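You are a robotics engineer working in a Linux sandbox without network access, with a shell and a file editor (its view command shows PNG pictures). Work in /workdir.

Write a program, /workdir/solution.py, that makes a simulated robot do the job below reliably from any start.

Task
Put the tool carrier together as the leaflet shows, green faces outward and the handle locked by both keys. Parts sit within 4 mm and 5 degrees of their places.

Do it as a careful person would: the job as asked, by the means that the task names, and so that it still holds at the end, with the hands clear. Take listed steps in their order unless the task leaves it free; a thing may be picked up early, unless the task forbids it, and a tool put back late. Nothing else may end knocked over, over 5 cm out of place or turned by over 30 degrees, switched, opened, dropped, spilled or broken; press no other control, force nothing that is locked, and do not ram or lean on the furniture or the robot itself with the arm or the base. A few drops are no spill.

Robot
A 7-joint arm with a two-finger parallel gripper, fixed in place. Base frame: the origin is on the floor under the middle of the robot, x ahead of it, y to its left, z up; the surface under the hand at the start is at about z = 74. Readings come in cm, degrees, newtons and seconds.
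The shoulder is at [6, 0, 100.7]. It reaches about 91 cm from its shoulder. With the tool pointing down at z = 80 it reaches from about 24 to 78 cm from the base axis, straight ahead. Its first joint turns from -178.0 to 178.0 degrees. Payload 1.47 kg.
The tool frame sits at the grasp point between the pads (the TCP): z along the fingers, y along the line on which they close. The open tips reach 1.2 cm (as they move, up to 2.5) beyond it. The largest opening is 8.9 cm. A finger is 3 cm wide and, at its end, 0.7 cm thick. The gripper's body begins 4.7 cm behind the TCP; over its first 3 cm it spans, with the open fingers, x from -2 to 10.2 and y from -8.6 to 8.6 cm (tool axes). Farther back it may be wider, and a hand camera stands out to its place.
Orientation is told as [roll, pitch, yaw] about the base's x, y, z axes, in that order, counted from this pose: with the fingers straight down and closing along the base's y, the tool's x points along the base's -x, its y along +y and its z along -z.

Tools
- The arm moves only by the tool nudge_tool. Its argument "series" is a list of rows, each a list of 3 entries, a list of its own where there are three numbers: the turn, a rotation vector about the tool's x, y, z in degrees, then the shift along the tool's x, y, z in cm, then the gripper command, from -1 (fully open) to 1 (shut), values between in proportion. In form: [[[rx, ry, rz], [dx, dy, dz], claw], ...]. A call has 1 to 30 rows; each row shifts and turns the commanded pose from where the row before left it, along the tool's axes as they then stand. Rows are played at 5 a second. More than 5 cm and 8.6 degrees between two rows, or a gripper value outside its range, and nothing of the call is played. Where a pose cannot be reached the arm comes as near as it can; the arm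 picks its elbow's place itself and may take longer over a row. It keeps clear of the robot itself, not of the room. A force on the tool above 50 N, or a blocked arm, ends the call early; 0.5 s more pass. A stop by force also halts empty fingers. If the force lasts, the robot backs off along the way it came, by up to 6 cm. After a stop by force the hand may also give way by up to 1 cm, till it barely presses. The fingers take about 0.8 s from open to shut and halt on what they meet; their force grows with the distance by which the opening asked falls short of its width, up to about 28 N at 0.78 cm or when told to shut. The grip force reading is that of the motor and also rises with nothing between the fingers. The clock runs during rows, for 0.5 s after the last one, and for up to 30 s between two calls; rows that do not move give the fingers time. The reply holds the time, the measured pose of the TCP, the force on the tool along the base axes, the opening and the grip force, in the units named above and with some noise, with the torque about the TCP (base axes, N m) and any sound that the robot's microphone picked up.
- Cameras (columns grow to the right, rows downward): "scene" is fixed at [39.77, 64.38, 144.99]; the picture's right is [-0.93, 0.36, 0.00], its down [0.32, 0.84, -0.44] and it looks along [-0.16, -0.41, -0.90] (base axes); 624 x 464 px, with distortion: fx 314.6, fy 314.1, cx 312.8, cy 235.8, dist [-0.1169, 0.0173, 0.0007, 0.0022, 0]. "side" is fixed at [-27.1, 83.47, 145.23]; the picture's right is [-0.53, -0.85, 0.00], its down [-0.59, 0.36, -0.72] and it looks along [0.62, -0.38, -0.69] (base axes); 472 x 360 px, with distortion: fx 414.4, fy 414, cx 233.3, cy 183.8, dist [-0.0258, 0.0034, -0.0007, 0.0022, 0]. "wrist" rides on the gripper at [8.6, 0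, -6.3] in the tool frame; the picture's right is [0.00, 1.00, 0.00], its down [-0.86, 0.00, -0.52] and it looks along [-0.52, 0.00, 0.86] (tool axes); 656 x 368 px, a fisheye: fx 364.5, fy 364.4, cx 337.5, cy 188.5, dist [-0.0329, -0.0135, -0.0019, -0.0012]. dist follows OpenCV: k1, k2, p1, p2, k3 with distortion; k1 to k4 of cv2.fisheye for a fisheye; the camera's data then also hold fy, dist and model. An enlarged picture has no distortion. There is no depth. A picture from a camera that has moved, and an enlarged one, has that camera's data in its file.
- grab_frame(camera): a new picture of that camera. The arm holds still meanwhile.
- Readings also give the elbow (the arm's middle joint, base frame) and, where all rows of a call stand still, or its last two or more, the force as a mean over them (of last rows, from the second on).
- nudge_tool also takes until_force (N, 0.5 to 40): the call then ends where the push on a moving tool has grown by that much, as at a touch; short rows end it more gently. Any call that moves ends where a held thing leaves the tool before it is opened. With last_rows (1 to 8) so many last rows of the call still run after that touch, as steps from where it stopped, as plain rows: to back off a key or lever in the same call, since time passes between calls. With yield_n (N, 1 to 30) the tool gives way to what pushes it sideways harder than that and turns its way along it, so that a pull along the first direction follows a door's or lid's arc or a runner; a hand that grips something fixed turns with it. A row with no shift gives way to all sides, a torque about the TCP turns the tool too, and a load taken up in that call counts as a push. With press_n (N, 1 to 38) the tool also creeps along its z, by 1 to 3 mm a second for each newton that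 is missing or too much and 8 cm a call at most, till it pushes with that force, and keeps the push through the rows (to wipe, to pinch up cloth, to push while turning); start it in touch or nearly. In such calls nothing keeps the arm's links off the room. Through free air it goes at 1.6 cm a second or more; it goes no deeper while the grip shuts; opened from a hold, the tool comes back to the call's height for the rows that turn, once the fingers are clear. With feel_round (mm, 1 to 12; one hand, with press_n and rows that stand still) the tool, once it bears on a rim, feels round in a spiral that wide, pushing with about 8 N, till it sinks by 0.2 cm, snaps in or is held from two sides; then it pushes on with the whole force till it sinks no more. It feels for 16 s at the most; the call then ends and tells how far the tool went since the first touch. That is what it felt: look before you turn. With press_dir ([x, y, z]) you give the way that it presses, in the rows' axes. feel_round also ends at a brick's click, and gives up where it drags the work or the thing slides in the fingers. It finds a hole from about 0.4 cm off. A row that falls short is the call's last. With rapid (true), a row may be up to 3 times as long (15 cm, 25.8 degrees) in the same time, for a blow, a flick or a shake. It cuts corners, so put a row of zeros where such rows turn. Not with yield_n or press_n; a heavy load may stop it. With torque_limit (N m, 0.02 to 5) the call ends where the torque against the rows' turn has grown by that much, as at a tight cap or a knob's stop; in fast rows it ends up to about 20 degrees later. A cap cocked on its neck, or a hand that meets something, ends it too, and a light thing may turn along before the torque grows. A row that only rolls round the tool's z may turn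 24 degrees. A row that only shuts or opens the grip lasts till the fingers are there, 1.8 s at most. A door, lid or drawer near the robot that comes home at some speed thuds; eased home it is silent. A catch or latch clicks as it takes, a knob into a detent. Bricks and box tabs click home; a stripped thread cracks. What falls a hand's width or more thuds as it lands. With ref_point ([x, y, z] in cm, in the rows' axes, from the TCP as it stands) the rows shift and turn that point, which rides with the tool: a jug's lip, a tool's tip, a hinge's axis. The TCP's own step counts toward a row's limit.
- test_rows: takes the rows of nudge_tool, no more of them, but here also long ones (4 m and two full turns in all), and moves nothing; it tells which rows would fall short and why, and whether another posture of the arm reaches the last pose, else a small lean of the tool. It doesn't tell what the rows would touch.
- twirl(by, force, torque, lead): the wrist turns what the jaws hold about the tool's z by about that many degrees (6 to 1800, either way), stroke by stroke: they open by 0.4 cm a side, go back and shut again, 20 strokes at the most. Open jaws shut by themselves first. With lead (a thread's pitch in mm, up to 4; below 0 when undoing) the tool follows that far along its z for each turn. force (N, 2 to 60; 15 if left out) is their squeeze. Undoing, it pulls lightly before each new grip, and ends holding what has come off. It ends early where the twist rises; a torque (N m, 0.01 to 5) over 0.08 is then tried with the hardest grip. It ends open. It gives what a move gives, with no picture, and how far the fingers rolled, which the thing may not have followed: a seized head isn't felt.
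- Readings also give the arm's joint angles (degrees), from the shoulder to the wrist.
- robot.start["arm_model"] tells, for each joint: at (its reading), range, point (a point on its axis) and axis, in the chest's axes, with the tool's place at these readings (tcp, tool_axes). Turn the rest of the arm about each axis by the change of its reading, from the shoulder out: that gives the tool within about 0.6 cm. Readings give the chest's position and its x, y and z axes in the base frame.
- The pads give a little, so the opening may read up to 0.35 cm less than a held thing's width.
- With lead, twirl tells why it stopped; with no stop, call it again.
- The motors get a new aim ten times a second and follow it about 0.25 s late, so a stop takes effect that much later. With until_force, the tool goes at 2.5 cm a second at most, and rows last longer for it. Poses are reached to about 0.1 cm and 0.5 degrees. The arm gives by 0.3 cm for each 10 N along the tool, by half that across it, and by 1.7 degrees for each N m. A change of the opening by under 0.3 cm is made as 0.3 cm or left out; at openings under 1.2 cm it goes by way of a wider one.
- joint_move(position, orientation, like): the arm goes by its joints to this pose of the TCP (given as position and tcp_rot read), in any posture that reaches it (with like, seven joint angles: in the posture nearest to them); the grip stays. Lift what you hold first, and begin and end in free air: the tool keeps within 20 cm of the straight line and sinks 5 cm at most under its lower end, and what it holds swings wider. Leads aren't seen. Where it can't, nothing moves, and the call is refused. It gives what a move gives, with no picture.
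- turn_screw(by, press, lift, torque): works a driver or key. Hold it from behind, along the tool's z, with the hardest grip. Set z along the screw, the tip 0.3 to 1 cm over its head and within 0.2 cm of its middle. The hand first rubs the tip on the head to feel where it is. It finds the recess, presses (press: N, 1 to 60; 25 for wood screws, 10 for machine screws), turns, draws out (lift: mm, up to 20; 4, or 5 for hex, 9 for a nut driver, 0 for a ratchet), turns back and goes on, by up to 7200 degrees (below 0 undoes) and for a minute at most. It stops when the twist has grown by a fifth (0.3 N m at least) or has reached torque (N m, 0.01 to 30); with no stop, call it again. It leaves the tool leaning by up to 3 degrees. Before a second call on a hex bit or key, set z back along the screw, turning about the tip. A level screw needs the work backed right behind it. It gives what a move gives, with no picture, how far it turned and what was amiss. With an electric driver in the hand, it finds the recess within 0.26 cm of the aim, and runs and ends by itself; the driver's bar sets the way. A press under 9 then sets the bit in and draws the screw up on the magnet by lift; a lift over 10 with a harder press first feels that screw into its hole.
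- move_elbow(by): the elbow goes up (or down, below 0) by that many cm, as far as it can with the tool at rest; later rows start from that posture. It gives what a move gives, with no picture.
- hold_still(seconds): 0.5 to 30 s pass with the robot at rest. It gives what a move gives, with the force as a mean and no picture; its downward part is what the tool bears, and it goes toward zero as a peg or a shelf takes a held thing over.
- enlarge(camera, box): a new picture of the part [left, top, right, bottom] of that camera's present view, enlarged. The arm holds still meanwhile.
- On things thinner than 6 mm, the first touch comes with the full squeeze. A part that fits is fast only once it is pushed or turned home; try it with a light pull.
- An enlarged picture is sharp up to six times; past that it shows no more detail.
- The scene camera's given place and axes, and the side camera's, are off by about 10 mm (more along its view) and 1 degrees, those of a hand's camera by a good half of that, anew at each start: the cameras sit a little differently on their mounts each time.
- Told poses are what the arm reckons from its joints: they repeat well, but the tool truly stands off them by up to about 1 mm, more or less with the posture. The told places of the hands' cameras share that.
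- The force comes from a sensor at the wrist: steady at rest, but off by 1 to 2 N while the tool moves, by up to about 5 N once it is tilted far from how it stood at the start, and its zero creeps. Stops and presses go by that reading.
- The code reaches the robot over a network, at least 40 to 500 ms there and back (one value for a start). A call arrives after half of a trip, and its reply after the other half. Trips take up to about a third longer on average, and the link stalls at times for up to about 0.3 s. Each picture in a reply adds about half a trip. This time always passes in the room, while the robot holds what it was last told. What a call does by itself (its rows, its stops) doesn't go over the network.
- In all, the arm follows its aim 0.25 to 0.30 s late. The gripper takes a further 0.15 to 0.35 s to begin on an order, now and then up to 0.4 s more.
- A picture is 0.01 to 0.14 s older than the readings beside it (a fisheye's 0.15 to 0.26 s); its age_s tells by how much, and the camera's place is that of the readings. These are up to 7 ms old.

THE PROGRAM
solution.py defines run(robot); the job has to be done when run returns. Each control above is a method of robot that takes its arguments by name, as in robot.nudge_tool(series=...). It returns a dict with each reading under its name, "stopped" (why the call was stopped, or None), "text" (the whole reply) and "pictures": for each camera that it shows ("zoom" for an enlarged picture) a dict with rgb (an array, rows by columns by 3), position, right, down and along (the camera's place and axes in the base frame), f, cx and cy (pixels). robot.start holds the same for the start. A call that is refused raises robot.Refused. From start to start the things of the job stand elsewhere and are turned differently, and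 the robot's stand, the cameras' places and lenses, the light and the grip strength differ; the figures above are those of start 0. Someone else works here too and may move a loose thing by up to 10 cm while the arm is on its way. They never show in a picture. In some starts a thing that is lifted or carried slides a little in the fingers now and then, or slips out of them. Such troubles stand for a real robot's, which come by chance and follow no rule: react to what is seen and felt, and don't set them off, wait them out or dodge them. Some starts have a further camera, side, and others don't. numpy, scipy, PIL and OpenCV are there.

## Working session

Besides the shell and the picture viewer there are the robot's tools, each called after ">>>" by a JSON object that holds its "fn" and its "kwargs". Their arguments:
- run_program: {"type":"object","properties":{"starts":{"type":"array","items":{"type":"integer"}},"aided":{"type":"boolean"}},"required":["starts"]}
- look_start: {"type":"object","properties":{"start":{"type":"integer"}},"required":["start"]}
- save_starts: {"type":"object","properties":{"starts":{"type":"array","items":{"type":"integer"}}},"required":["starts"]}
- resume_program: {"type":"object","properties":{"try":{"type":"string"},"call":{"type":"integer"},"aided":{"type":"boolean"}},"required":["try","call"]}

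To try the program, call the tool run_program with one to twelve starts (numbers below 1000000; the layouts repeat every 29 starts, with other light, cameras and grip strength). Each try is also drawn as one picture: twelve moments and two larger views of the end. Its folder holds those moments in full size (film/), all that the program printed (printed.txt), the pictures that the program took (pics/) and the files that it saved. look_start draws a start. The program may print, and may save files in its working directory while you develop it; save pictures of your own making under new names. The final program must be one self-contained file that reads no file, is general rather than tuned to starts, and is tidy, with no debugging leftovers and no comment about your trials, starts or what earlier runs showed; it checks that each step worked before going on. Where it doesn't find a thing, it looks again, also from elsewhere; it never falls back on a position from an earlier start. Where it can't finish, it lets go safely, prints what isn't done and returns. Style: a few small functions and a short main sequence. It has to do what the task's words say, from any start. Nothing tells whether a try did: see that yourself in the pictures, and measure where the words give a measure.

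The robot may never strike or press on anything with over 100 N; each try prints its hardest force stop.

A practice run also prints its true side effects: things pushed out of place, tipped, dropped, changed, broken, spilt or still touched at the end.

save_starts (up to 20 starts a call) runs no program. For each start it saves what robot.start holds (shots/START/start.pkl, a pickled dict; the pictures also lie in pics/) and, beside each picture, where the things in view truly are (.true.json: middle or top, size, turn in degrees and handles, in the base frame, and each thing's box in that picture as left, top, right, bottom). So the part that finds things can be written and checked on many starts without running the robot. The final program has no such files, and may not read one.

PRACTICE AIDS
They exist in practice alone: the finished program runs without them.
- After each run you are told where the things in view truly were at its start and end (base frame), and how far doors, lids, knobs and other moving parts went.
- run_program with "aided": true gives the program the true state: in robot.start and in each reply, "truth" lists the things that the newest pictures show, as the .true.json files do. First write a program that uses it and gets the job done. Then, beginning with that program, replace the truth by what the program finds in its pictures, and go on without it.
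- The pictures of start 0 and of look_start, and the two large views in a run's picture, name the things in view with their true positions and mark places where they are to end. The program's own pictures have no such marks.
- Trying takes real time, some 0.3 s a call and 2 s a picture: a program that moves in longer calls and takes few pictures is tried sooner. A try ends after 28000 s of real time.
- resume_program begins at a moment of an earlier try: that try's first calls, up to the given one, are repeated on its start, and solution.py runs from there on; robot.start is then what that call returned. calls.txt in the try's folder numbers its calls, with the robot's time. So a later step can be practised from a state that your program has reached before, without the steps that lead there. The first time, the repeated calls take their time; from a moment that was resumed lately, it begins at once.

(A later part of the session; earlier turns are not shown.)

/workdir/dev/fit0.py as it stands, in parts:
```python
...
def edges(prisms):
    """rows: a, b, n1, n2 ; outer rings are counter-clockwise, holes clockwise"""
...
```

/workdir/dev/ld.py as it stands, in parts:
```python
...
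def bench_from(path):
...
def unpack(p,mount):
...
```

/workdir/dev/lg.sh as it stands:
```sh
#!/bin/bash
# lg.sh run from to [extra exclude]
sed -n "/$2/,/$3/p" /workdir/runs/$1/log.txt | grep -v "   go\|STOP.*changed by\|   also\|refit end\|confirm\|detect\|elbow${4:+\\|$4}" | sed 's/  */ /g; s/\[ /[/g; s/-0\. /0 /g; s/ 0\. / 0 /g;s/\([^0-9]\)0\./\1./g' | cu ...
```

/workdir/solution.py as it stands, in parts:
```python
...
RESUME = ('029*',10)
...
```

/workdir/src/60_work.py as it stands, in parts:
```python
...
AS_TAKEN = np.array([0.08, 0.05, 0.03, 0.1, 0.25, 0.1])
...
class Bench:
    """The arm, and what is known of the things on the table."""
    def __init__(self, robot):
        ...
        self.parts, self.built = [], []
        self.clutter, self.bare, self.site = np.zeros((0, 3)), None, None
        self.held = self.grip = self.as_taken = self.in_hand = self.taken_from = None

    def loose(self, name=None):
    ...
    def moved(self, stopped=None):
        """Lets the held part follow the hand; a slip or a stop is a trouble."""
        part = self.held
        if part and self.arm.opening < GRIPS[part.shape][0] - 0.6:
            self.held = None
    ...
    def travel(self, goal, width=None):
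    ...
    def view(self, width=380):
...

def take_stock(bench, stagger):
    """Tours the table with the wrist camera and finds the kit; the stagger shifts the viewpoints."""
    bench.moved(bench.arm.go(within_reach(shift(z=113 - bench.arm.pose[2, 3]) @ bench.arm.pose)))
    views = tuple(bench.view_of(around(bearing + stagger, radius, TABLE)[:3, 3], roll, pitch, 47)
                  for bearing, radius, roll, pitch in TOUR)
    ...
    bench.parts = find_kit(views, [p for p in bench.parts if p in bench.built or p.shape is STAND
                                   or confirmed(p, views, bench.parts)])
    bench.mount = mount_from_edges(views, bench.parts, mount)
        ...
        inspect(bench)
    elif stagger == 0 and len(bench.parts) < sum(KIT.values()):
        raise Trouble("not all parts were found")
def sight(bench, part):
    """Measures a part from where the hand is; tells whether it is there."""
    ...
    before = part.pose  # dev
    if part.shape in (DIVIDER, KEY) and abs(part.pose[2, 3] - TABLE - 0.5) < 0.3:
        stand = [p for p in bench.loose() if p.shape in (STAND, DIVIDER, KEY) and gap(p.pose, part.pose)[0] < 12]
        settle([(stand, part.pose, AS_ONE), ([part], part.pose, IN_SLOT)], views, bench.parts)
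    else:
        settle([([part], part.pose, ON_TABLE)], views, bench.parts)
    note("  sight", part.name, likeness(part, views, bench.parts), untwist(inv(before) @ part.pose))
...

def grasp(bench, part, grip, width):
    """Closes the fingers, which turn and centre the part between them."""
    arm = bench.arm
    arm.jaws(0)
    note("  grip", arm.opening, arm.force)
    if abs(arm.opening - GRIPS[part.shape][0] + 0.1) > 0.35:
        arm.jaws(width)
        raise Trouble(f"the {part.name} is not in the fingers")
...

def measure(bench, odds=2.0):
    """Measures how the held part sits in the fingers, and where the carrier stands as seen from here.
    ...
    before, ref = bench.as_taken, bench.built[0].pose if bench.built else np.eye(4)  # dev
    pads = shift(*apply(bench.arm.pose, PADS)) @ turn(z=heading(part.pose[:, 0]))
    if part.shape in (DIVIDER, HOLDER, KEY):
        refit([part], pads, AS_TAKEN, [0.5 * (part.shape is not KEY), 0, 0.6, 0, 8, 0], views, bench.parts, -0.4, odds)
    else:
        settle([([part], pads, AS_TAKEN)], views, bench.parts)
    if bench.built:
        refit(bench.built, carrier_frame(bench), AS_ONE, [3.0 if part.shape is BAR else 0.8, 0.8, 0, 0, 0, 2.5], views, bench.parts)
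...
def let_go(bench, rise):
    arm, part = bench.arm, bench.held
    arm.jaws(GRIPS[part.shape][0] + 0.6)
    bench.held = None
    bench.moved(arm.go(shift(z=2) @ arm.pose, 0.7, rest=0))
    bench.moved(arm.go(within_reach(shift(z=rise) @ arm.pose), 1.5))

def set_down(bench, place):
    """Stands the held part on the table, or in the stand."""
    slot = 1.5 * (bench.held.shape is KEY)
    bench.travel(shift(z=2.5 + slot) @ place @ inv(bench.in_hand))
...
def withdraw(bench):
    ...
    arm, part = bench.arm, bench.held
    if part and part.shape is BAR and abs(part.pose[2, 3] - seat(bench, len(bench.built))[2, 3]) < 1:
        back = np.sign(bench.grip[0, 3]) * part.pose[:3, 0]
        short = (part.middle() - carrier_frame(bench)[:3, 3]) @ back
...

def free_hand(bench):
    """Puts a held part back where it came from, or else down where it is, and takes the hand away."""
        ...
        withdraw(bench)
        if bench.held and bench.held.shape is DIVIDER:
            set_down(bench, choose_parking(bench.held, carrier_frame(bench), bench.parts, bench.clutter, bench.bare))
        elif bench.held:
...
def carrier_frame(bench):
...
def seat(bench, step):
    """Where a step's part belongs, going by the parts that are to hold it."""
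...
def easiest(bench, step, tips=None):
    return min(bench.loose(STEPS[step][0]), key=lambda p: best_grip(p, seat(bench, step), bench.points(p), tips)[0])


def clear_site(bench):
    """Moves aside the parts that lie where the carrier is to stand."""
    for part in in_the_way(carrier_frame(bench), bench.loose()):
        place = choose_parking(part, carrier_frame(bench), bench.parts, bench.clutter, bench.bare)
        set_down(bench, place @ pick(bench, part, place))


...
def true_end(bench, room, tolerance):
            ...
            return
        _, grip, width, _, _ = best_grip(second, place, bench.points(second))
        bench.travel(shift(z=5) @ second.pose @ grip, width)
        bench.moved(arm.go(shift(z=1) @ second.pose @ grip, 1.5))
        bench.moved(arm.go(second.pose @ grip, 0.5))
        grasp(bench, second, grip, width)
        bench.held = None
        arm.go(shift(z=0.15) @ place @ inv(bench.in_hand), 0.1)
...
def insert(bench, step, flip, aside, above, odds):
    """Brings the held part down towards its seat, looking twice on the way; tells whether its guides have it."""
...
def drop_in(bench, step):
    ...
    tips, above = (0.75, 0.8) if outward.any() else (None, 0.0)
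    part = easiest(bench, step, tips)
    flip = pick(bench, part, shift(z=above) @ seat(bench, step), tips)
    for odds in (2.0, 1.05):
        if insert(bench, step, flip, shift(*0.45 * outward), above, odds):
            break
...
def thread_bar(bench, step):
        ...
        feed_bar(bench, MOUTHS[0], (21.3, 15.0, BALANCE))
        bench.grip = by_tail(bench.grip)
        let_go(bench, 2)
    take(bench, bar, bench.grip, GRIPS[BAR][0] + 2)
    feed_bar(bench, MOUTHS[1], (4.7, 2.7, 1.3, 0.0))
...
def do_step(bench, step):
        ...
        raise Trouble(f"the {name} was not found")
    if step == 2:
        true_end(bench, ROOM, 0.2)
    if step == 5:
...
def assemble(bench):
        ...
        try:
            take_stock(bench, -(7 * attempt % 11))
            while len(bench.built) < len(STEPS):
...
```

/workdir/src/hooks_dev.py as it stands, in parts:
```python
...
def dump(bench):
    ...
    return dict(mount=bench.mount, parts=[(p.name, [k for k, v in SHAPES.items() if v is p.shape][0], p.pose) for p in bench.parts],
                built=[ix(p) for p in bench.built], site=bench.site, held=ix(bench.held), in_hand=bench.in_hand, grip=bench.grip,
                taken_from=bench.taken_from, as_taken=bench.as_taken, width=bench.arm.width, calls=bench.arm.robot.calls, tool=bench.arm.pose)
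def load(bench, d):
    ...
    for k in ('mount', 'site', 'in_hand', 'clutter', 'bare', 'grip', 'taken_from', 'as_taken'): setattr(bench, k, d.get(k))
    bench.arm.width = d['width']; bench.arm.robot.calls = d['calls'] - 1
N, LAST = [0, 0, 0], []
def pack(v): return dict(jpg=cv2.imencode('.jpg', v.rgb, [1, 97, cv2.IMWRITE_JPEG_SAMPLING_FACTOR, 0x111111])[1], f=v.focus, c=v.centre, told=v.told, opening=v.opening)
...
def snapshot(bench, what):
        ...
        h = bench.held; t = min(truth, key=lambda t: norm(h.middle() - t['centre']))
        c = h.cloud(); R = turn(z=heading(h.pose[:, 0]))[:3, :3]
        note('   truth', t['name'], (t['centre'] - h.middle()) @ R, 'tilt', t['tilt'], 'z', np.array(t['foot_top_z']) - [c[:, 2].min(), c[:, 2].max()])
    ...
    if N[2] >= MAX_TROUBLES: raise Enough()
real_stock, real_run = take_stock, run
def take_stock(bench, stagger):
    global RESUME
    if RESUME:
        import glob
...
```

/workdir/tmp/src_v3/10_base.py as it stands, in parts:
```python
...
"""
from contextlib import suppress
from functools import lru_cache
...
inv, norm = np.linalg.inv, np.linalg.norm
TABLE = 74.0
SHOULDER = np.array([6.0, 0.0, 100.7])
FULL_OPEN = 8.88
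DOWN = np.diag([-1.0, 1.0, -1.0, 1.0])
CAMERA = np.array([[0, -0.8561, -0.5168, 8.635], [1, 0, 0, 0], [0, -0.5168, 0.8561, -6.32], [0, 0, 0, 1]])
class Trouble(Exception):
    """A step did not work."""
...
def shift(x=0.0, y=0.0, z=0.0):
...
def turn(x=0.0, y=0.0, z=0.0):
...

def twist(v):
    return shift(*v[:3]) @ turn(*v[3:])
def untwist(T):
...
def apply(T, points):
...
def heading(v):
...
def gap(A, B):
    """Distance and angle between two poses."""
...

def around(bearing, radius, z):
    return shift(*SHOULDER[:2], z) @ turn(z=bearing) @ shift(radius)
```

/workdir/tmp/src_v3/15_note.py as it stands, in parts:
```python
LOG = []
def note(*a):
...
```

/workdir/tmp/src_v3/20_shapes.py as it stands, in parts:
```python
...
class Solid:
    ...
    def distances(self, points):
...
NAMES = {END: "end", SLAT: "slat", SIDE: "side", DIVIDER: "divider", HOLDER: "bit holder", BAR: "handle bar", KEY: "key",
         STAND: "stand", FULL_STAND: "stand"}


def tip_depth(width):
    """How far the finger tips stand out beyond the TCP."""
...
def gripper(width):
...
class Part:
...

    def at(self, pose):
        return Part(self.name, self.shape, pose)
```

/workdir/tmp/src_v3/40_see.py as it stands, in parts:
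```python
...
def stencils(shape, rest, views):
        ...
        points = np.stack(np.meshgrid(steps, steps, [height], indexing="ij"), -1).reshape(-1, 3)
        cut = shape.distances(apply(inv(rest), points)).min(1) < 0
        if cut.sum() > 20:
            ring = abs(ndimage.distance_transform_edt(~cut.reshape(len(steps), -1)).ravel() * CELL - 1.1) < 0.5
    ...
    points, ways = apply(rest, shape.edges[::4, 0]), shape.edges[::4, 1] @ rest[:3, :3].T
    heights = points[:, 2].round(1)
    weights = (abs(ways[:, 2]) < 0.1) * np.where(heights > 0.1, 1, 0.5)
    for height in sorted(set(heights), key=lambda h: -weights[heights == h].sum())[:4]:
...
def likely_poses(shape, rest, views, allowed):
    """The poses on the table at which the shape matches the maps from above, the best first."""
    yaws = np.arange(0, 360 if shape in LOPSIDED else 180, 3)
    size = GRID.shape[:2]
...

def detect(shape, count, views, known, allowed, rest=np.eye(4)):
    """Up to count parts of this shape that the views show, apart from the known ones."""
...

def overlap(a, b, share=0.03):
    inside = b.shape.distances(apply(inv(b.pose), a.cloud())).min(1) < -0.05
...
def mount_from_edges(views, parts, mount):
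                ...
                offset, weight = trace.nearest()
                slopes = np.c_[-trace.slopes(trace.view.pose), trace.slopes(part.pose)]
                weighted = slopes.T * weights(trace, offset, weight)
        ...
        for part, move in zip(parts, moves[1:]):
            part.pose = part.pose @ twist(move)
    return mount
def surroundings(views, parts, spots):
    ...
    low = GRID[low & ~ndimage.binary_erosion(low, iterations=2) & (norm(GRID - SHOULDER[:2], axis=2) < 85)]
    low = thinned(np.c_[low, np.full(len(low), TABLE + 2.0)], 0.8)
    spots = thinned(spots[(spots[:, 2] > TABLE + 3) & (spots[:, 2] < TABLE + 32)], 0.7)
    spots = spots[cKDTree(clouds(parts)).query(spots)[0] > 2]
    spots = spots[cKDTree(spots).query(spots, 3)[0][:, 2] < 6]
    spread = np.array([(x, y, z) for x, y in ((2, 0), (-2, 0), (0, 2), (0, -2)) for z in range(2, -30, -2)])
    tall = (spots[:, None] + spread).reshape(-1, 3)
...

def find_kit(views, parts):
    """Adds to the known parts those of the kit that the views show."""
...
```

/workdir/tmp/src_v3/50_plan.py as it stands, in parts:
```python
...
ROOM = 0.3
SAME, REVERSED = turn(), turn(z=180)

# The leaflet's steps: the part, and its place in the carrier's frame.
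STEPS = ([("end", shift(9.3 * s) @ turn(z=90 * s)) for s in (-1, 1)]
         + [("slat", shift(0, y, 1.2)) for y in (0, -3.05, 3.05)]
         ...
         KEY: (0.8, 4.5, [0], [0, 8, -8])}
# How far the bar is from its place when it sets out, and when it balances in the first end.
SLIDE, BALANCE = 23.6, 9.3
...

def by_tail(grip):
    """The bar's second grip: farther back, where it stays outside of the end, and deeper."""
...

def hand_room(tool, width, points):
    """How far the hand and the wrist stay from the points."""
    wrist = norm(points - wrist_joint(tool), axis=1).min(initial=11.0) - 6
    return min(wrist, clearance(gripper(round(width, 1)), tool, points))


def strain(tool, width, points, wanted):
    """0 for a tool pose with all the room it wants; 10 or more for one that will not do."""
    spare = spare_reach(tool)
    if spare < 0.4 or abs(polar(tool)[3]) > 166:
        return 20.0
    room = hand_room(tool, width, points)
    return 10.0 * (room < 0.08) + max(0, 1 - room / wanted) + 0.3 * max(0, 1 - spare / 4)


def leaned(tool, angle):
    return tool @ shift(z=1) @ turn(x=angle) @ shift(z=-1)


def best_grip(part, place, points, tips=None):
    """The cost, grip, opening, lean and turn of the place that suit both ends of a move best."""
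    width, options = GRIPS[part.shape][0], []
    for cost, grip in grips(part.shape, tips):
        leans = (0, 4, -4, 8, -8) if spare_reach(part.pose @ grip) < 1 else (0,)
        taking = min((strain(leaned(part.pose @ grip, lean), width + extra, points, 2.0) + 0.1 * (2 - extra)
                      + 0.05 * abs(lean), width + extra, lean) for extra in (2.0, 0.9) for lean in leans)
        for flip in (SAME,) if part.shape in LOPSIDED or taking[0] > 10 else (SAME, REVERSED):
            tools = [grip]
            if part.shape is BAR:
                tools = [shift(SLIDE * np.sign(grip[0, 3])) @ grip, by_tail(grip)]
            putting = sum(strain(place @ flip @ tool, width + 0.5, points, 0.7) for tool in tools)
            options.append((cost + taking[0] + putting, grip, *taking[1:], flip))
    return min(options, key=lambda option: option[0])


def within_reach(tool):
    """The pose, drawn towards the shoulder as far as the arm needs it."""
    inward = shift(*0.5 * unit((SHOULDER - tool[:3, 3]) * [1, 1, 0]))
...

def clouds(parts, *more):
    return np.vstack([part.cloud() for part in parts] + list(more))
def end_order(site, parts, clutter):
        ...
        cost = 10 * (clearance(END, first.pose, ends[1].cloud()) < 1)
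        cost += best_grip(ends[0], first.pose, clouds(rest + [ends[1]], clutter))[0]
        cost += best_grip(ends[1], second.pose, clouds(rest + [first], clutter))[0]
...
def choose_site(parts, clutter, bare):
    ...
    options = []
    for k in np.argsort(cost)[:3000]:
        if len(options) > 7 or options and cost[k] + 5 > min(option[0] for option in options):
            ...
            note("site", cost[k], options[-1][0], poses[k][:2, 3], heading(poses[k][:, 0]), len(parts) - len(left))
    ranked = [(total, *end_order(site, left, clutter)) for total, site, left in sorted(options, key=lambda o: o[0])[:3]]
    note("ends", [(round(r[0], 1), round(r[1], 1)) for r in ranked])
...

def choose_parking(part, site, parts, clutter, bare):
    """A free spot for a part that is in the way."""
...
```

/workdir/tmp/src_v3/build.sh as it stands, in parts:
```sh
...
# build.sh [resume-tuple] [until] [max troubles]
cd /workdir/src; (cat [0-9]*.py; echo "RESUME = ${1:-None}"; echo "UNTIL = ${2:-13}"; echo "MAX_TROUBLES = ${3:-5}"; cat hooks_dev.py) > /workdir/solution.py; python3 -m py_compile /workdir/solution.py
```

View /workdir/tmp/m.png

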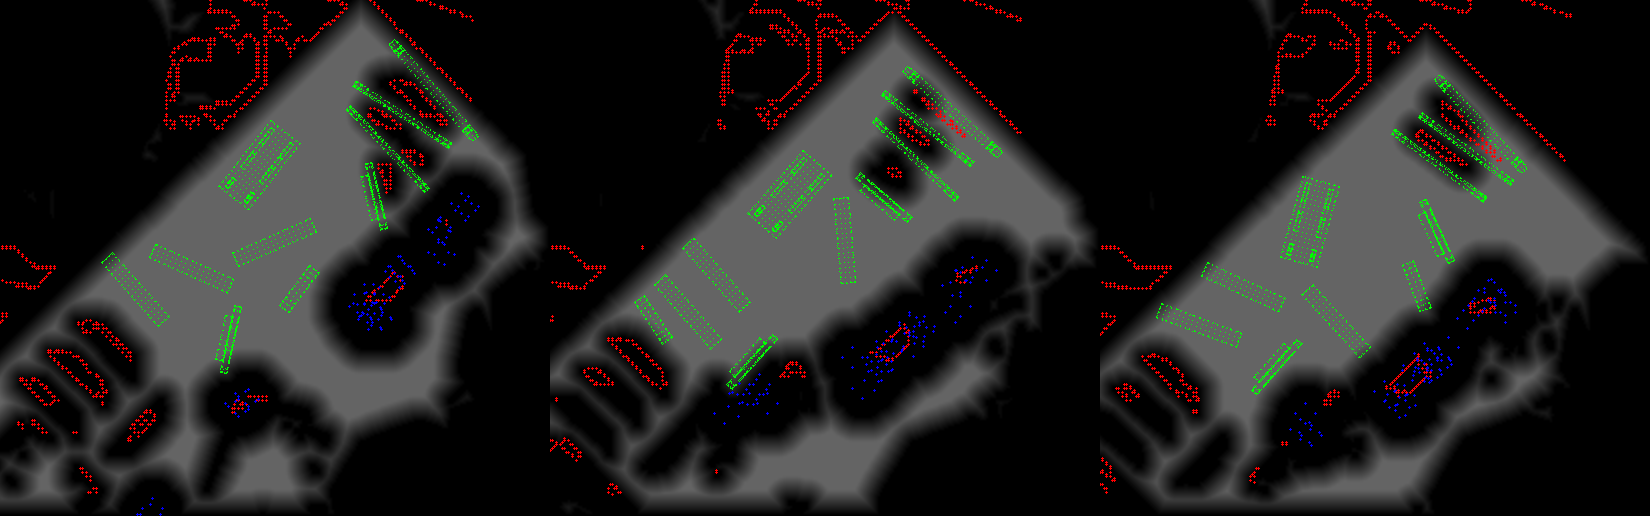

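```bash
cd /workdir; cp -r src tmp/src_v4; python3 - <<'E'
def edit(p, *pairs):
    p='/workdir/src/'+p; s=open(p).read()
    for a,b in pairs:
        assert s.count(a)>=1, (p,a)
        s=s.replace(a,b)
    open(p,'w').write(s)
def between(p,a,b,new):
    p='/workdir/src/'+p; s=open(p).read(); i=s.index(a); j=s.index(b,i); open(p,'w').write(s[:i]+new+s[j:])

edit('10_base.py', ('from contextlib import suppress','from collections import namedtuple\nfrom contextlib import suppress'),
('''def around(''','''def upward(pose):
    """The axis of a part that points up."""
    k = np.argmax(abs(pose[2, :3]))
    return np.sign(pose[2, k]) * np.eye(3)[k]


def upright(pose):
    return upward(pose)[2] > 0


def around('''))
edit('20_shapes.py', ('''def tip_depth(''','''# The other ways in which each part can lie on the table.
ON_EDGE, ON_HEAD, ON_END = turn(x=90), turn(x=180), [turn(y=90), turn(y=-90)]
FALLEN = {END: [ON_EDGE, turn(x=-95.8)], SLAT: [ON_EDGE], SIDE: [ON_EDGE, turn(x=-90), ON_HEAD], DIVIDER: [ON_EDGE, ON_HEAD],
          HOLDER: [ON_EDGE, ON_HEAD], BAR: [ON_EDGE], KEY: [ON_EDGE]}


def resting(shape, rotation):
    """The pose in which the shape, turned like this, lies about the origin on z = 0."""
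    return shift(*-apply(rotation, shape.middle)[:2], -apply(rotation, shape.corners)[:, 2].min()) @ rotation


def tip_depth('''),
('''    def at(self, pose):''','''    def in_stand(self):
        return self.shape in (DIVIDER, KEY) and upright(self.pose) and abs(self.pose[2, 3] - TABLE - 0.5) < 0.3

    def at(self, pose):'''),
('''         STAND: "stand", FULL_STAND: "stand"}

''','''         STAND: "stand", FULL_STAND: "stand"}
'''))

edit('40_see.py',
('''        cut = shape.distances(apply(inv(rest), points)).min(1) < 0
''','''        cut = np.any([shape.distances(apply(inv(rest), points + [0, 0, z])).min(1) < 0 for z in (0, 1)], 0)
'''),
('''    heights = points[:, 2].round(1)
    weights = (abs(ways[:, 2]) < 0.1) *''','''    heights = np.round(points[:, 2] / 0.35) * 0.35
    weights = (abs(ways[:, 2]) < 0.15) *'''),
('360 if shape in LOPSIDED else 180','360 if shape in LOPSIDED or not upright(rest) else 180'),
('''slopes = np.c_[-trace.slopes(trace.view.pose), trace.slopes(part.pose)]''','''slopes = np.c_[-trace.slopes(trace.view.pose), trace.slopes(shift(*part.middle()))]'''),
('''            part.pose = part.pose @ twist(move)''','''            displace([part], shift(*part.middle()), move)'''),
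('''    low = thinned(np.c_[low, np.full(len(low), TABLE + 2.0)], 0.8)
''','''    low = thinned(np.c_[low, np.full(len(low), TABLE + 2.0)], 0.8)
    for side in parts:
        # Light from the sides tints the table next to them.
        low = low[(SIDE.distances(apply(inv(side.pose), low)).min(1) > 4.5) | (side.shape is not SIDE)]
'''))
between('40_see.py','def detect(','def overlap(','''def rate(shape, rest, count, views, known, allowed):
    """Rows of likeness and part for the likeliest poses of a shape that lies like this, apart from the known parts."""
    rated, sure = [], []
    for pose in likely_poses(shape, rest, views, allowed):
        part = Part(NAMES[shape], shape, pose)
        if len(sure) == count or len(rated) > 10 * count or any(overlap(part, other, 0.15) for other in known + sure):
            continue
        near = facing_views(part, views)
        snap([part], pose @ inv(rest), [0.8, 0.8, 0, 0, 0, 50 / shape.size.max()], near, known + sure)
        settle([([part], pose @ inv(rest), ON_TABLE)], near, known + sure)
        rated.append((likeness(part, near, known + sure), part))
        if rated[-1][0] > 0.72 and not any(overlap(part, other) for other in known + sure):
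            sure.append(part)
    note("detect", NAMES[shape], upward(rest), [round(r[0], 2) for r in rated])
    return rated


def detect(shape, rotations, count, views, known, allowed):
    """Up to count parts of this shape, lying in one of these ways, that the views show."""
    rated = [row for rotation in rotations for row in rate(shape, resting(shape, rotation), count, views, known, allowed)]
    found = []
    for score, part in sorted(rated, key=lambda r: -r[0]):
        if score > 0.55 and len(found) < count and not any(overlap(part, other) for other in known + found):
            found.append(part)
    return found


''')
p='/workdir/src/40_see.py'; s=open(p).read(); s=s[:s.index('def find_kit')]+'''def find_kit(views, parts, fallen):
    """Adds to the known parts those of the kit that the views show; if asked, fallen ones too."""
    radius = norm(GRID - SHOULDER[:2], axis=2)
    allowed = (top_map(views, 0.7)[2] > 1) & (radius > 24) & (radius < 88)

    def missing(shape):
        return KIT[shape] - sum(part.shape is shape for part in parts)

    for shape in KIT:
        if missing(shape) and shape is STAND:
            for full in detect(FULL_STAND, [SAME], 1, views, parts, allowed):
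                parts += [Part("stand", STAND, full.pose)] + stand_contents(full)
        seats = [p for stand in parts if stand.shape is STAND for p in stand_contents(stand) if p.shape is shape]
        parts += [p for p in seats if missing(shape) and not any(gap(p.pose, q.pose)[0] < 1 for q in parts if q.shape is shape)
                  and confirmed(p, views, parts)][:missing(shape)]
        if missing(shape) and shape is not STAND:
            rotations = [SAME] * (shape is not KEY) + FALLEN[shape] * fallen
            parts += detect(shape, rotations, missing(shape), views, parts, allowed)
    return parts


'''
open(p,'w').write(s)
edit('10_base.py', ('''def twist(''','''SAME, REVERSED = turn(), turn(z=180)


def twist('''))
edit('50_plan.py', ('SAME, REVERSED = turn(), turn(z=180)\n',''))
between('50_plan.py','# How far the bar is from its place when it sets','def by_tail','''# How far along its length a fallen part is gripped.
TURNING_SPOT = {END: 11.5, DIVIDER: 2.9, KEY: 4.4}
# How far the bar is from its place when it sets out, and when it balances in the first end.
SLIDE, BALANCE = 23.6, 9.3

# A way to take a part: the tool's pose in the part's frame, how the fingers come down, and how the place is turned.
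Grip = namedtuple("Grip", "cost pose thickness opening lean flip")


def standing_grips(shape, tips):
    """Rows of a cost, a tool pose in the part's frame and the thickness between the fingers."""
    width, low, offsets, pitches = GRIPS[shape]
    for offset, pitch, flip in product(offsets, pitches, (SAME, REVERSED)):
        height = (tips or low) + 1.55 * abs(np.sin(np.radians(pitch)))
        yield (0.02 * abs(offset - offsets[0]) + (0.03 if shape is BAR else 0.004) * abs(pitch - pitches[0]),
               shift(z=height) @ flip @ DOWN @ shift(offset) @ turn(y=pitch) @ shift(z=-tip_depth(width)), width)


def turning_grips(shape, flat, long, pitches):
    """The same for a part that lies with the axis flat up; the hand leans towards the axis long."""
    frame = np.eye(4)
    frame[:3, :3] = np.c_[long, np.cross(flat, long), flat]
    points, spot = apply(inv(frame), shape.edges[:, 0]), TURNING_SPOT.get(shape, 0)
    low = points[abs(points[:, 0] - spot) < 3, 2].min() + (GRIPS[shape][1] if flat[2] else 0.17)
    for pitch, flip in product(pitches, (SAME, REVERSED)):
        corner = 1.55 * np.sin(np.radians(pitch))
        tips = shift(spot - corner, 0, low + abs(corner)) @ turn(y=pitch) @ flip @ DOWN
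        x, _, z = apply(inv(tips), points).T
        across = points[(abs(x) < 1.55) & (z < 0), 1]
        width = np.ptp(across)
        yield (0.015 * abs(pitch - pitches[0]),
               frame @ shift(y=across.min() + width / 2) @ tips @ shift(z=-tip_depth(width)), width)


def grips(shape, pose, place, tips=None):
    """The grips by which a part can go from lying as at pose to lying as at place."""
    before, after = upward(pose), upward(place)
    if before @ after == 0:
        return list(turning_grips(shape, *((after, before) if before[0] else (before, after)), (45, 35, 55, 25)))
    if upright(pose):
        return list(standing_grips(shape, tips))
    return list(turning_grips(shape, before, np.eye(3)[2 * (shape in (END, KEY))], (0, 15, -15, 30, -30)))


''')
between('50_plan.py','def hand_room','def within_reach','''def hand_room(tool, width, points):
    """How far the hand and the wrist stay from the points, and the camera from the table."""
    wrist = norm(points - wrist_joint(tool), axis=1).min(initial=11.0) - 6
    camera = (tool @ CAMERA)[2, 3] - TABLE - 3
    return min(wrist, camera, clearance(gripper(round(width, 1)), tool, points))


def strain(tool, width, points, wanted):
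    """0 for a tool pose with all the room it wants; 10 or more for one that will not do."""
    spare = spare_reach(tool)
    if spare < 0.4 or abs(polar(tool)[3]) > 166:
        return 20.0
    room = hand_room(tool, width, points)
    return 10.0 * (room < 0.08) + max(0, 1 - room / wanted) + 0.3 * max(0, 1 - spare / 4)


def leaned(tool, angle):
    return shift(z=0.03 * abs(angle)) @ tool @ shift(z=1) @ turn(x=angle) @ shift(z=-1)


def best_grip(part, place, points, tips=None):
    """The grip that suits both ends of a move best."""
    options = []
    for cost, grip, width in grips(part.shape, part.pose, place, tips):
        leans = (0, 4, -4, 8, -8) if spare_reach(part.pose @ grip) < 1 else (0,)
        taking = min((strain(leaned(part.pose @ grip, lean), width + extra, points, 2.0) + 0.1 * (2 - extra)
                      + 0.05 * abs(lean), min(width + extra, FULL_OPEN), lean) for extra in (2.0, 0.9) for lean in leans)
        tools = [grip]
        if part.shape is BAR and place[2, 3] > TABLE + 5 and upright(place):
            tools = [shift(SLIDE * np.sign(grip[0, 3])) @ grip, by_tail(grip)]
        for flip in (SAME, REVERSED) if upright(place) and part.shape not in LOPSIDED else (SAME,):
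            putting = sum(strain(place @ flip @ tool, width + 0.5, points, 0.7) for tool in tools)
            options.append(Grip(cost + taking[0] + putting, grip, width, *taking[1:], flip))
    return min(options, key=lambda option: option.cost)


''')
edit('50_plan.py', ('clutter))[0]','clutter)).cost'))
p='/workdir/src/50_plan.py'; s=open(p).read(); s=s[:s.index('def choose_parking')]+'''def next_rests(part):
    """Rows of a cost and a way to put a part down: a fallen one a quarter turn nearer to upright, or else as it lies."""
    if upright(part.pose) or upward(part.pose)[0]:
        return [(0, SAME)]
    turned = {KEY: [], END: [SAME]}.get(part.shape, ON_END)
    return [(0, T) for T in turned] + [(5, max(FALLEN[part.shape], key=lambda T: T[2, :3] @ part.pose[2, :3]))]


def choose_parking(part, site, parts, clutter, bare):
    """A free spot for a part, at which the hand can put it down and take it again for its next move."""
    others = [p for p in parts if p is not part]
    carrier = apply(site, np.array(list(product(range(-12, 13), range(-7, 8), range(0, 16, 3))), float))
    free, points = np.minimum(distance_map(clouds(others, carrier)), bare - 1), clouds(others, clutter, carrier)
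    options = []
    for extra, rotation in next_rests(part):
        rest = resting(part.shape, rotation)
        size = np.ptp(apply(rest, part.shape.corners), axis=0)
        poses, cells = table_spots(*size[:2])
        cost = extra + 10 * ramp(free[cells].min(1), 5 + size[2] / 4, 0) + 0.04 * norm(poses[:, :3, 3] - part.middle(), axis=1)
        onward = SAME if upright(rest) or upward(rest)[0] or part.shape in (END, KEY) else ON_END[0]
        for k, flip in product(spread_out(poses, cost, 10), (SAME, REVERSED)):
            place = poses[k] @ flip @ rest
            again = min(c + strain(place @ grip, width + 2, points, 2.0) for c, grip, width in grips(part.shape, place, onward))
            options.append((cost[k] + again + best_grip(part, place, points).cost, place))
    note("parking", min(o[0] for o in options), len(options))
    return min(options, key=lambda option: option[0])[1]


'''
open(p,'w').write(s)
edit('50_plan.py', ('''def clouds(''','''def spread_out(poses, cost, count):
    """The numbers of the cheapest poses that are not much alike."""
    cost, chosen = cost.copy(), []
    for _ in range(count):
        k = cost.argmin()
        chosen.append(k)
        turned = np.degrees(np.arccos(np.clip(abs(poses[:, :2, 0] @ poses[k, :2, 0]), 0, 1)))
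        cost[norm(poses[:, :2, 3] - poses[k, :2, 3], axis=1) + turned / 5 < 5.5] = np.inf
    return chosen


def clouds('''))
between('50_plan.py','    for k in np.argsort(cost)[:3000]','    ranked = ','''    for k in spread_out(poses, cost, 8):
        if not options or cost[k] + 5 < min(option[0] for option in options):
            left = [p for p in parts if p not in in_the_way(poses[k], parts)]
            options.append((cost[k] + later_cost(poses[k], left, clutter), poses[k], left))
            note("site", cost[k], options[-1][0], poses[k][:2, 3], heading(poses[k][:, 0]), len(parts) - len(left))
''')

edit('60_work.py',
('np.zeros((0, 3)), None, None','np.zeros((0, 3)), None, shift(z=TABLE)'),
('self.arm.opening < GRIPS[part.shape][0] - 0.6','self.arm.opening < 0.8 * self.grip.thickness - 0.45'),
('''def take_stock(bench, stagger):
    """Tours the table with the wrist camera and finds the kit; the stagger shifts the viewpoints."""''','''def take_stock(bench, attempt):
    """Tours the table with the wrist camera and finds the kit; each attempt has other viewpoints."""'''),
('around(bearing + stagger, radius, TABLE)','around(bearing - 7 * attempt % 11, radius, TABLE)'),
('''                                   or confirmed(p, views, bench.parts)])''','''                                   or confirmed(p, views, bench.parts)], attempt > 0)'''),
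('elif stagger == 0 and','elif attempt == 0 and'),
('take_stock(bench, -(7 * attempt % 11))','take_stock(bench, attempt)'),
('''    if part.shape in (DIVIDER, KEY) and abs(part.pose[2, 3] - TABLE - 0.5) < 0.3:
        stand = [p for p in bench.loose() if p.shape in (STAND, DIVIDER, KEY) and gap(p.pose, part.pose)[0] < 12]''','''    if part.in_stand():
        stand = [p for p in bench.loose() if p.shape is STAND or p.in_stand()]'''),
('settle([([part], part.pose, ON_TABLE)], views, bench.parts)','settle([([part], shift(*part.middle()), ON_TABLE)], views, bench.parts)'))
between('60_work.py','def grasp(','def measure(','''def grasp(bench, part, grip):
    """Closes the fingers, which turn and centre the part between them."""
    arm = bench.arm
    arm.jaws(0)
    note("  grip", arm.opening, grip.thickness, arm.force)
    if abs(arm.opening - grip.thickness + 0.1) > 0.28 + 0.07 * grip.thickness:
        arm.jaws(grip.opening)
        raise Trouble(f"the {part.name} is not in the fingers")
    off = untwist(inv(arm.pose) @ part.pose @ grip.pose) * [1, 0, 1, 0, 1, 0]
    bench.held, bench.grip, bench.taken_from = part, grip, part.pose
    bench.in_hand = bench.as_taken = twist(off) @ inv(grip.pose)


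def backed_off(tool, part, distance):
    """The tool pose this far from a part: straight up from an upright one, else along the fingers."""
    return shift(z=distance) @ tool if upright(part.pose) else tool @ shift(z=-distance)


def take(bench, part, grip):
    """Comes down on a part, after a last look at it, and grips it."""
    arm, tool = bench.arm, leaned(part.pose @ grip.pose, grip.lean)
    depth = 3.5
    if upright(part.pose):
        depth = part.cloud()[:, 2].max() - (tool @ shift(z=tip_depth(grip.opening)))[2, 3] + 1.55 * abs(tool[2, 0])
    bench.travel(within_reach(backed_off(tool, part, depth + 5)), grip.opening)
    if not sight(bench, part):
        raise Trouble(f"the {part.name} is not where it was")
    tool = leaned(part.pose @ grip.pose, grip.lean)
    bench.moved(arm.go(backed_off(tool, part, depth + 0.5), 1.5))
    if arm.go(tool, 0.5, until_force=6) and gap(arm.pose, tool)[0] > 0.3:
        raise Trouble(f"the fingers did not get round the {part.name}")
    grasp(bench, part, grip)


def pick(bench, part, place, tips=None):
    """Lifts a part so that it can go to this place; gives the turn of the place that suits the grip."""
    grip = best_grip(part, place, bench.points(part), tips)
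    note("pick", part.name, grip.cost, grip.pose[:3, 3], upward(part.pose), upward(place), grip.opening, grip.lean, polar(part.pose @ grip.pose), polar(place @ grip.flip @ grip.pose))
    take(bench, part, grip)
    bench.moved(bench.arm.go(within_reach(shift(z=2.5) @ bench.arm.pose), 0.7))
    return grip.flip


''')
edit('60_work.py',
('turn(z=heading(part.pose[:, 0]))\n    if part.shape in (DIVIDER, HOLDER, KEY):','turn(z=heading(bench.arm.pose[:, 1]) - 90)\n    if part.shape in (DIVIDER, HOLDER, KEY):'),
('''    else:
        settle([([part], pads, AS_TAKEN)], views, bench.parts)''','''    elif not upright(bench.taken_from):
        refit([part], pads, AS_TAKEN * [1, 1, 1, 1, 8, 1], [0, 0, 0.6, 0, 12, 0], views, bench.parts, 0, 1.2)
    else:
        settle([([part], pads, AS_TAKEN)], views, bench.parts)'''),
('''    arm.jaws(GRIPS[part.shape][0] + 0.6)
    bench.held = None
    bench.moved(arm.go(shift(z=2) @ arm.pose, 0.7, rest=0))
    bench.moved(arm.go(within_reach(shift(z=rise) @ arm.pose), 1.5))''','''    arm.jaws(bench.grip.thickness + (0.6 if upright(bench.taken_from) else 1.2))
    bench.held = None
    bench.moved(arm.go(backed_off(arm.pose, part, 2), 0.7, rest=0))
    bench.moved(arm.go(within_reach(backed_off(arm.pose, part, rise)), 1.5))'''),
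('slot = 1.5 * (bench.held.shape is KEY)','slot = 1.5 * bench.held.at(place).in_stand()'),
('"""Stands the held part on the table, or in the stand."""','"""Puts the held part down on the table, or in the stand."""'),
('bench.grip[0, 3]','bench.grip.pose[0, 3]'),
('if part and part.shape is BAR and abs(','if part and part.shape is BAR and upright(bench.taken_from) and abs('),
('''        if bench.held and bench.held.shape is DIVIDER:
            set_down(bench, choose_parking(bench.held, carrier_frame(bench), bench.parts, bench.clutter, bench.bare))''','''        if bench.held and bench.held.shape is DIVIDER and bench.held.at(bench.taken_from).in_stand():
            set_down(bench, parking(bench, bench.held))'''),
('''def free_hand(''','''def parking(bench, part):
    return choose_parking(part, carrier_frame(bench), bench.parts, bench.clutter, bench.bare)


def free_hand('''),
('bench.points(p), tips)[0])','bench.points(p), tips).cost)'),
('''def clear_site(bench):
    """Moves aside the parts that lie where the carrier is to stand."""
    for part in in_the_way(carrier_frame(bench), bench.loose()):
        place = choose_parking(part, carrier_frame(bench), bench.parts, bench.clutter, bench.bare)
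        set_down(bench, place @ pick(bench, part, place))
''','''def park(bench, part):
    place = parking(bench, part)
    set_down(bench, place @ pick(bench, part, place))


def clear_site(bench):
    """Moves aside the parts that lie where the carrier is to stand."""
    for part in in_the_way(carrier_frame(bench), bench.loose()):
        park(bench, part)


def stand_fallen_up(bench):
    """Turns fallen parts upright again. A key cannot stand; it is turned on its way to the bar."""
    for part in bench.loose():
        for _ in range(4):
            if not upright(part.pose) and part.shape is not KEY:
                park(bench, part)
'''),
('''        _, grip, width, _, _ = best_grip(second, place, bench.points(second))
        bench.travel(shift(z=5) @ second.pose @ grip, width)
        bench.moved(arm.go(shift(z=1) @ second.pose @ grip, 1.5))
        bench.moved(arm.go(second.pose @ grip, 0.5))
        grasp(bench, second, grip, width)
''','''        grip = best_grip(second, place, bench.points(second))
        bench.travel(shift(z=5) @ second.pose @ grip.pose, grip.opening)
        bench.moved(arm.go(shift(z=1) @ second.pose @ grip.pose, 1.5))
        bench.moved(arm.go(second.pose @ grip.pose, 0.5))
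        grasp(bench, second, grip)
'''),
('''    arm = bench.arm
    tool = shift(z=part.shape.size[2] - GRIPS[part.shape][1] - 0.1) @ part.pose @ bench.grip
    bench.moved(arm.go(shift(z=4.5) @ tool))
    arm.jaws(0)
''','''    arm, grip = bench.arm, best_grip(part, part.pose, bench.points(part))
    tool = shift(z=part.shape.size[2] - GRIPS[part.shape][1] - 0.1) @ part.pose @ grip.pose
    bench.travel(shift(z=4.5) @ tool, 0)
'''),
('''    part = easiest(bench, step, tips)
''','''    part = easiest(bench, step, tips)
    if not upright(part.pose) and best_grip(part, seat(bench, step), bench.points(part)).cost > 10:
        park(bench, part)
'''),
('bench.grip = by_tail(bench.grip)','bench.grip = bench.grip._replace(pose=by_tail(bench.grip.pose), opening=3.8, lean=0)'),
('take(bench, bar, bench.grip, GRIPS[BAR][0] + 2)','take(bench, bar, bench.grip)'),
('''    if step == 2:
        true_end''','''    stand_fallen_up(bench)
    if step == 2:
        true_end'''))

edit('hooks_dev.py',
("grip=bench.grip,","grip=bench.grip and tuple(bench.grip),"),
("    bench.arm.width = d['width'];","    bench.grip = Grip(*bench.grip) if isinstance(bench.grip, tuple) else None\n    bench.arm.width = d['width'];"),
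("def take_stock(bench, stagger):","def take_stock(bench, stagger):\n    stagger += bool(RESUME) or N[3] > 0; N[3] += bool(RESUME)"),
("N, LAST = [0, 0, 0], []","N, LAST = [0, 0, 0, 0], []"),
("    global RESUME\n",""),
("def take_stock(bench, stagger):\n","def take_stock(bench, stagger):\n    global RESUME\n"),
("""        c = h.cloud(); R = turn(z=heading(h.pose[:, 0]))[:3, :3]""","""        c = h.cloud(); R = turn(z=heading(bench.arm.pose[:, 1]) - 90)[:3, :3]"""))
E
src/build.sh None 13 4; cat > tmp/q.py <<'E'
import sys; sys.path.insert(0,'/workdir/dev')
from ld import *
import time
for run,tour in (('028_start1',2),('028_start4',3)):
    b,d=bench_from(f'runs/{run}/tour{tour}.pkl')
    views=tuple(unpack(p,b.mount) for p in d['views'])
    t=time.time(); LOG.clear()
    n=len(b.parts); parts=find_kit(views,b.parts,True)
    print('\n'.join(LOG)); print(time.time()-t)
    for p in parts[n:]: print(p.name,p.middle(),upward(p.pose),heading(p.pose[:,0]))
    b.mount=mount_from_edges(views,parts,b.mount); b.clutter,b.bare=surroundings(views,parts,mount_from_spots(views)[1])
    p=parts[-1]
    for k in range(3):
        t=time.time(); place=parking(b,p); g=best_grip(p,place,b.points(p))
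        print(LOG[-1],time.time()-t,place[:3,3],upward(place),g.cost,g.thickness,polar(p.pose@g.pose),polar(place@g.flip@g.pose)); p.pose=place@g.flip
E
python3 tmp/q.py
```

```text
detect side [0. 0. 1.] [(0.05), (0.16), (0.15), (0.18), (0.19), (0.16), (0.15), (0.15), (0.19), (0.16), (0.05)]
detect side [0. 1. 0.] [(0.89)]
detect side [-0. -1. -0.] [(0.13), (0.11), (0.08), (0.04), (0.08), (0.06), (0.04), (0.07), (0.07), (0.06), (0.06)]
detect side [-0. -0. -1.] [(0.04), (0.03), (0.1), (0.04), (0.18), (0.16), (0.17), (0.19), (0.17), (0.16), (0.16)]
10.076768398284912
side [54.38 33.31 74.61] [0. 1. 0.] -168.0406571906409
parking 1.32 60 4.8920958042144775 [58.33 29.95 85.4 ] [1. 0. 0.] 0.15 6.4 [ 34.69  58.4   76.6  -22.71 -21.23 -50.75] [ 32.99  58.52  85.76  58.32 -29.78  18.38]
parking 0.46 20 3.4321720600128174 [55.13 29.88 74.  ] [0. 0. 1.] 0.0 1.2 [ 33.02  54.68  86.09 148.28 -23.66 -38.28] [ 31.75  56.97  80.48 -40.45 -29.19 -34.25]
parking 0.13 20 8.285943031311035 [55.13 29.88 74.  ] [0. 0. 1.] 0.0 1.2 [ 31.59  57.16  80.36 -40.28  -6.47  -7.63] [ 31.59  57.16  80.36 -40.28  -6.47  -7.63]
  confirm divider 0.34
detect divider [0. 0. 1.] [(0.84)]
detect divider [0. 1. 0.] [(0.07), (0.49), (0.31), (0.18), (0.08), (0.16), (0.1), (0.21), (0.23), (0.08), (0.04)]
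detect divider [-0. -0. -1.] [(0.19), (0.16), (0.24), (0.24), (0.77)]
4.672112941741943
divider [35.03  4.68 75.9 ] [0. 0. 1.] 7.6903941562500835
parking 0.33 20 8.846038818359375 [37.65  4.7  74.  ] [0. 0. 1.] 0.2 0.8 [ 9.24 28.48 78.58 -1.63  0.71 24.99] [  6.78  31.85  78.58  81.66 -24.74   3.63]
parking 0.08 20 11.389250040054321 [37.65  4.7  74.  ] [0. 0. 1.] 0.0 0.8 [  13.73   32.67   78.58 -105.3   -24.11    6.6 ] [  13.73   32.67   78.58 -105.3   -24.11    6.6 ]
parking 0.08 20 11.511076211929321 [37.65  4.7  74.  ] [0. 0. 1.] 0.0 0.8 [  13.73   32.67   78.58 -105.3   -24.11    6.6 ] [  13.73   32.67   78.58 -105.3   -24.11    6.6 ]
```

```bash
cd /workdir; cat > dev/ed.py <<'E'
def edit(p, *pairs):
    p='/workdir/src/'+p; s=open(p).read()
    for a,b in pairs:
        assert s.count(a)>=1, (p,a)
        s=s.replace(a,b)
    open(p,'w').write(s)
def between(p,a,b,new):
    p='/workdir/src/'+p; s=open(p).read(); i=s.index(a); j=s.index(b,i) if b else len(s); open(p,'w').write(s[:i]+new+s[j:])
E
PYTHONPATH=dev python3 - <<'E'
from ed import *
between('20_shapes.py','# The other ways in which','def resting','''# The other ways in which each part can lie on the table, apart from upside down.
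TIPPED, ON_END = turn(x=90), [turn(y=90), turn(y=-90)]
FALLEN = {END: [TIPPED, turn(x=-95.8)], SIDE: [TIPPED, turn(x=-90)], SLAT: [TIPPED], DIVIDER: [TIPPED], HOLDER: [TIPPED],
          BAR: [TIPPED], KEY: [TIPPED]}


''')
edit('50_plan.py',('max(FALLEN[part.shape], key','max(FALLEN[part.shape] + [turn(x=180)], key'),
('product(spread_out(poses, cost, 10), (SAME, REVERSED))','product(spread_out(poses, cost, 10), (SAME, REVERSED)[:2 - (upright(rest) and part.shape not in LOPSIDED)])'))
edit('40_see.py',('''def overlap(''','''def right_way_round(part, views, others):
    """The part as it was found or with top and bottom swapped, which only its notches tell apart."""
    middle, near = shift(*part.shape.middle), facing_views(part, views, 7)
    ways = [part.at(part.pose @ middle @ T @ inv(middle)) for T in (SAME, turn(y=180))]
    for way in ways:
        settle([([way], shift(*way.middle()), ON_TABLE)], near, others)
    note("  ways", [round(likeness(way, near, others), 2) for way in ways])
    return max(ways, key=lambda way: likeness(way, near, others))


def overlap('''),
('''            parts += detect(shape, rotations, missing(shape), views, parts, allowed)
''','''            parts += [right_way_round(part, views, parts) if fallen and shape in (SIDE, DIVIDER, HOLDER) else part
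                      for part in detect(shape, rotations, missing(shape), views, parts, allowed)]
'''))
edit('hooks_dev.py',('''real_stock, real_run =''','''real_travel, DROPPED = Bench.travel, []
def dropping_travel(bench, goal, width=None):
    part, arm = bench.held, bench.arm
    if part and part.name in DROPS and part.name not in DROPPED and upright(bench.taken_from):
        DROPPED.append(part.name)
        poses = [p for leg in route(arm.pose, goal, arm.opening, bench.points(), part) for p in leg + [leg[-1]] * 2]
        k = np.random.default_rng().integers(0, max(1, min(24, int(DROP_SHARE * len(poses)) - 3)))
        poses = [arm.aim] + poses[:k + 4]
        steps = [untwist(inv(a) @ b) for a, b in zip(poses, poses[1:])]
        claw = 1 - 2 * (bench.grip.thickness + 0.4) / FULL_OPEN
        arm.read(arm.robot.nudge_tool(series=[[v[3:].tolist(), v[:3].tolist(), 1.0 if i < k else float(claw)] for i, v in enumerate(steps)]))
        arm.aim = arm.pose; arm.jaws(bench.grip.thickness + 1); arm.go(shift(z=3) @ arm.pose); arm.jaws(0)
        note('DEVDROP', part.name, k, arm.pose[:3, 3]); bench.moved()
    real_travel(bench, goal, width)
Bench.travel = dropping_travel
real_stock, real_run ='''))
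edit('build.sh',('echo "MAX_TROUBLES = ${3:-5}";','echo "MAX_TROUBLES = ${3:-5}"; echo "DROPS = ${4:-()}"; echo "DROP_SHARE = ${5:-0.7}";'))
E
src/build.sh "('028_start1','T1')" 7 2; grep "state T1" runs/028_start1/log.txt
```

```text
== state T1 call 210 time 462.80 cpu 23
```

>>> {"fn": "resume_program", "kwargs": {"try": "028_start1", "call": 210, "aided": true}}

```text
start 1: the program ran to its end; ended at 712 s after 102 calls; force stops 0; side effects: none; picture: runs/032_start1/film.png
truly, at the start (base frame, cm): carrier end middle [54.0, 8.3, 81.5], turned -97.0 degrees; carrier end middle [64.9, -11.1, 81.5], turned 151.0 degrees; floor slat middle [50.4, -26.5, 74.7], turned 1.0 degrees; floor slat middle [47.1, -37.1, 74.7], turned -167.0 degrees; floor slat middle [49.0, -12.3, 74.7], turned -12.0 degrees; carrier side middle [57.1, 24.3, 77.2], turned 3.0 degrees; carrier divider middle [38.7, 7.4, 76.4], turned 0.0 degrees; handle key middle [38.7, -1.4, 77.3], turned 0.0 degrees; carrier side middle [55.0, 30.0, 77.2], turned -177.0 degrees; carrier divider middle [43.5, 7.3, 76.4], turned 0.0 degrees; handle key middle [43.5, -1.5, 77.3], turned 0.0 degrees; bit holder middle [60.4, 2.3, 74.8], turned 171.0 degrees; handle bar middle [54.0, 18.4, 75.1], turned -6.0 degrees; slotted stand middle [41.1, 5.0, 74.9], turned -90.0 degrees
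truly, at the end (base frame, cm): carrier end middle [58.2, -28.8, 81.5], turned 50.0 degrees; carrier end middle [69.6, -15.9, 81.5], turned -130.0 degrees; floor slat middle [63.8, -22.3, 75.9], turned -131.0 degrees; floor slat middle [66.1, -24.3, 75.9], turned 49.0 degrees; floor slat middle [61.5, -20.4, 75.9], turned 49.0 degrees; carrier side middle [67.9, -25.7, 77.2], turned 49.0 degrees; carrier divider middle [38.7, 7.4, 76.4], turned 0.0 degrees; handle key middle [38.7, -1.4, 77.3], turned 0.0 degrees; carrier side middle [55.8, 16.7, 76.7], turned -87.0 degrees; carrier divider middle [43.5, 7.3, 76.4], turned 0.0 degrees; handle key middle [43.5, -1.5, 77.3], turned 0.0 degrees; bit holder middle [60.4, 2.3, 74.8], turned 171.0 degrees; handle bar middle [53.9, 18.4, 75.1], turned -6.0 degrees; soccer ball middle [81.9, -34.0, 84.2], turned -105.0 degrees; walnut rail middle [46.7, -44.5, 74.9], turned -1.0 degrees; blue bench tray middle [85.7, -37.2, 75.1], turned -83.0 degrees
Step 7: the side is not where it was.
Step 7: the side was not found.
```

```bash
cd /workdir; for r in $(ls runs | tail -1); do echo "#### $r"; dev/lg.sh $r "resume" "zzz" | cut -c1-170; done
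```

```text
#### 032_start1
resume /workdir/runs/028_start1/stateT1.pkl
tour 1 call 247
 ways [(.89), (.73)]
mount [-.36 -.5 .39 .25 -.22 -.29] 14
 refit side 6.54 11.00 4 8 [0 0 -.01 .01 -.17 -.01] 
 inspect side .90 moved [. 0 -.01 -.13 -.01 -.04] off [.11 -.01 .01 -.05 -.02 .03] #1
== state 6 call 251 time 561.80 cpu 15
parking 1.32 60
pick side .15 [.36 1.98 3.2 ] [. 1. .] [1. 0 .] 8.40 0 [34.69 58.4 76.53 -22.72 -21.23 -50.73] [32.99 58.52 85.76 58.32 -29.78 18.38]
 sight side .93 [.03 .01 -.02 0 .04 -.01] #2
 grip 6.39 6.40 [.1 .6 .9]
 refit side 4 8 4 8 [. 0 0 0 .01 0 ] 
 measure .94 [-.02 -.02 -.01 0 0 -.01] carrier [.08 .03 0 0 . .05] #3
 truth carrier side [-.01 .05 .06] tilt 90 z [.06 .05]
 lower [.1 .05 -.03 .09 0 -.1 ] [. .1 .5]
parking .46 20
pick side .00 [.69 0 6.48] [1. 0 .] [. 0 1.] 3.20 0 [33.02 54.68 86.09 148.28 -23.66 -38.28] [31.65 56.9 80.48 -30.35 -22.74 -38.83]
 sight side .01 [0 .12 .39 -.13 0 0 ] #4
TROUBLE 6 the side is not where it was
== state T1 call 267 time 607.10 cpu 25
tour 2 call 306
mount [-.39 -.49 .35 .24 -.2 -.28] 13
 refit side 4.72 9.00 4.40 8.40 [. 0 -.02 .01 -.07 0 ] 
 inspect side .87 moved [-.15 .02 0 -.04 -.01 0 ] off [.07 -.03 .01 -.09 -.02 -.06] #5
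== state 6 call 311 time 711.60 cpu 40
TROUBLE 6 the side was not found
== state T2 call 311 time 711.60 cpu 40
```

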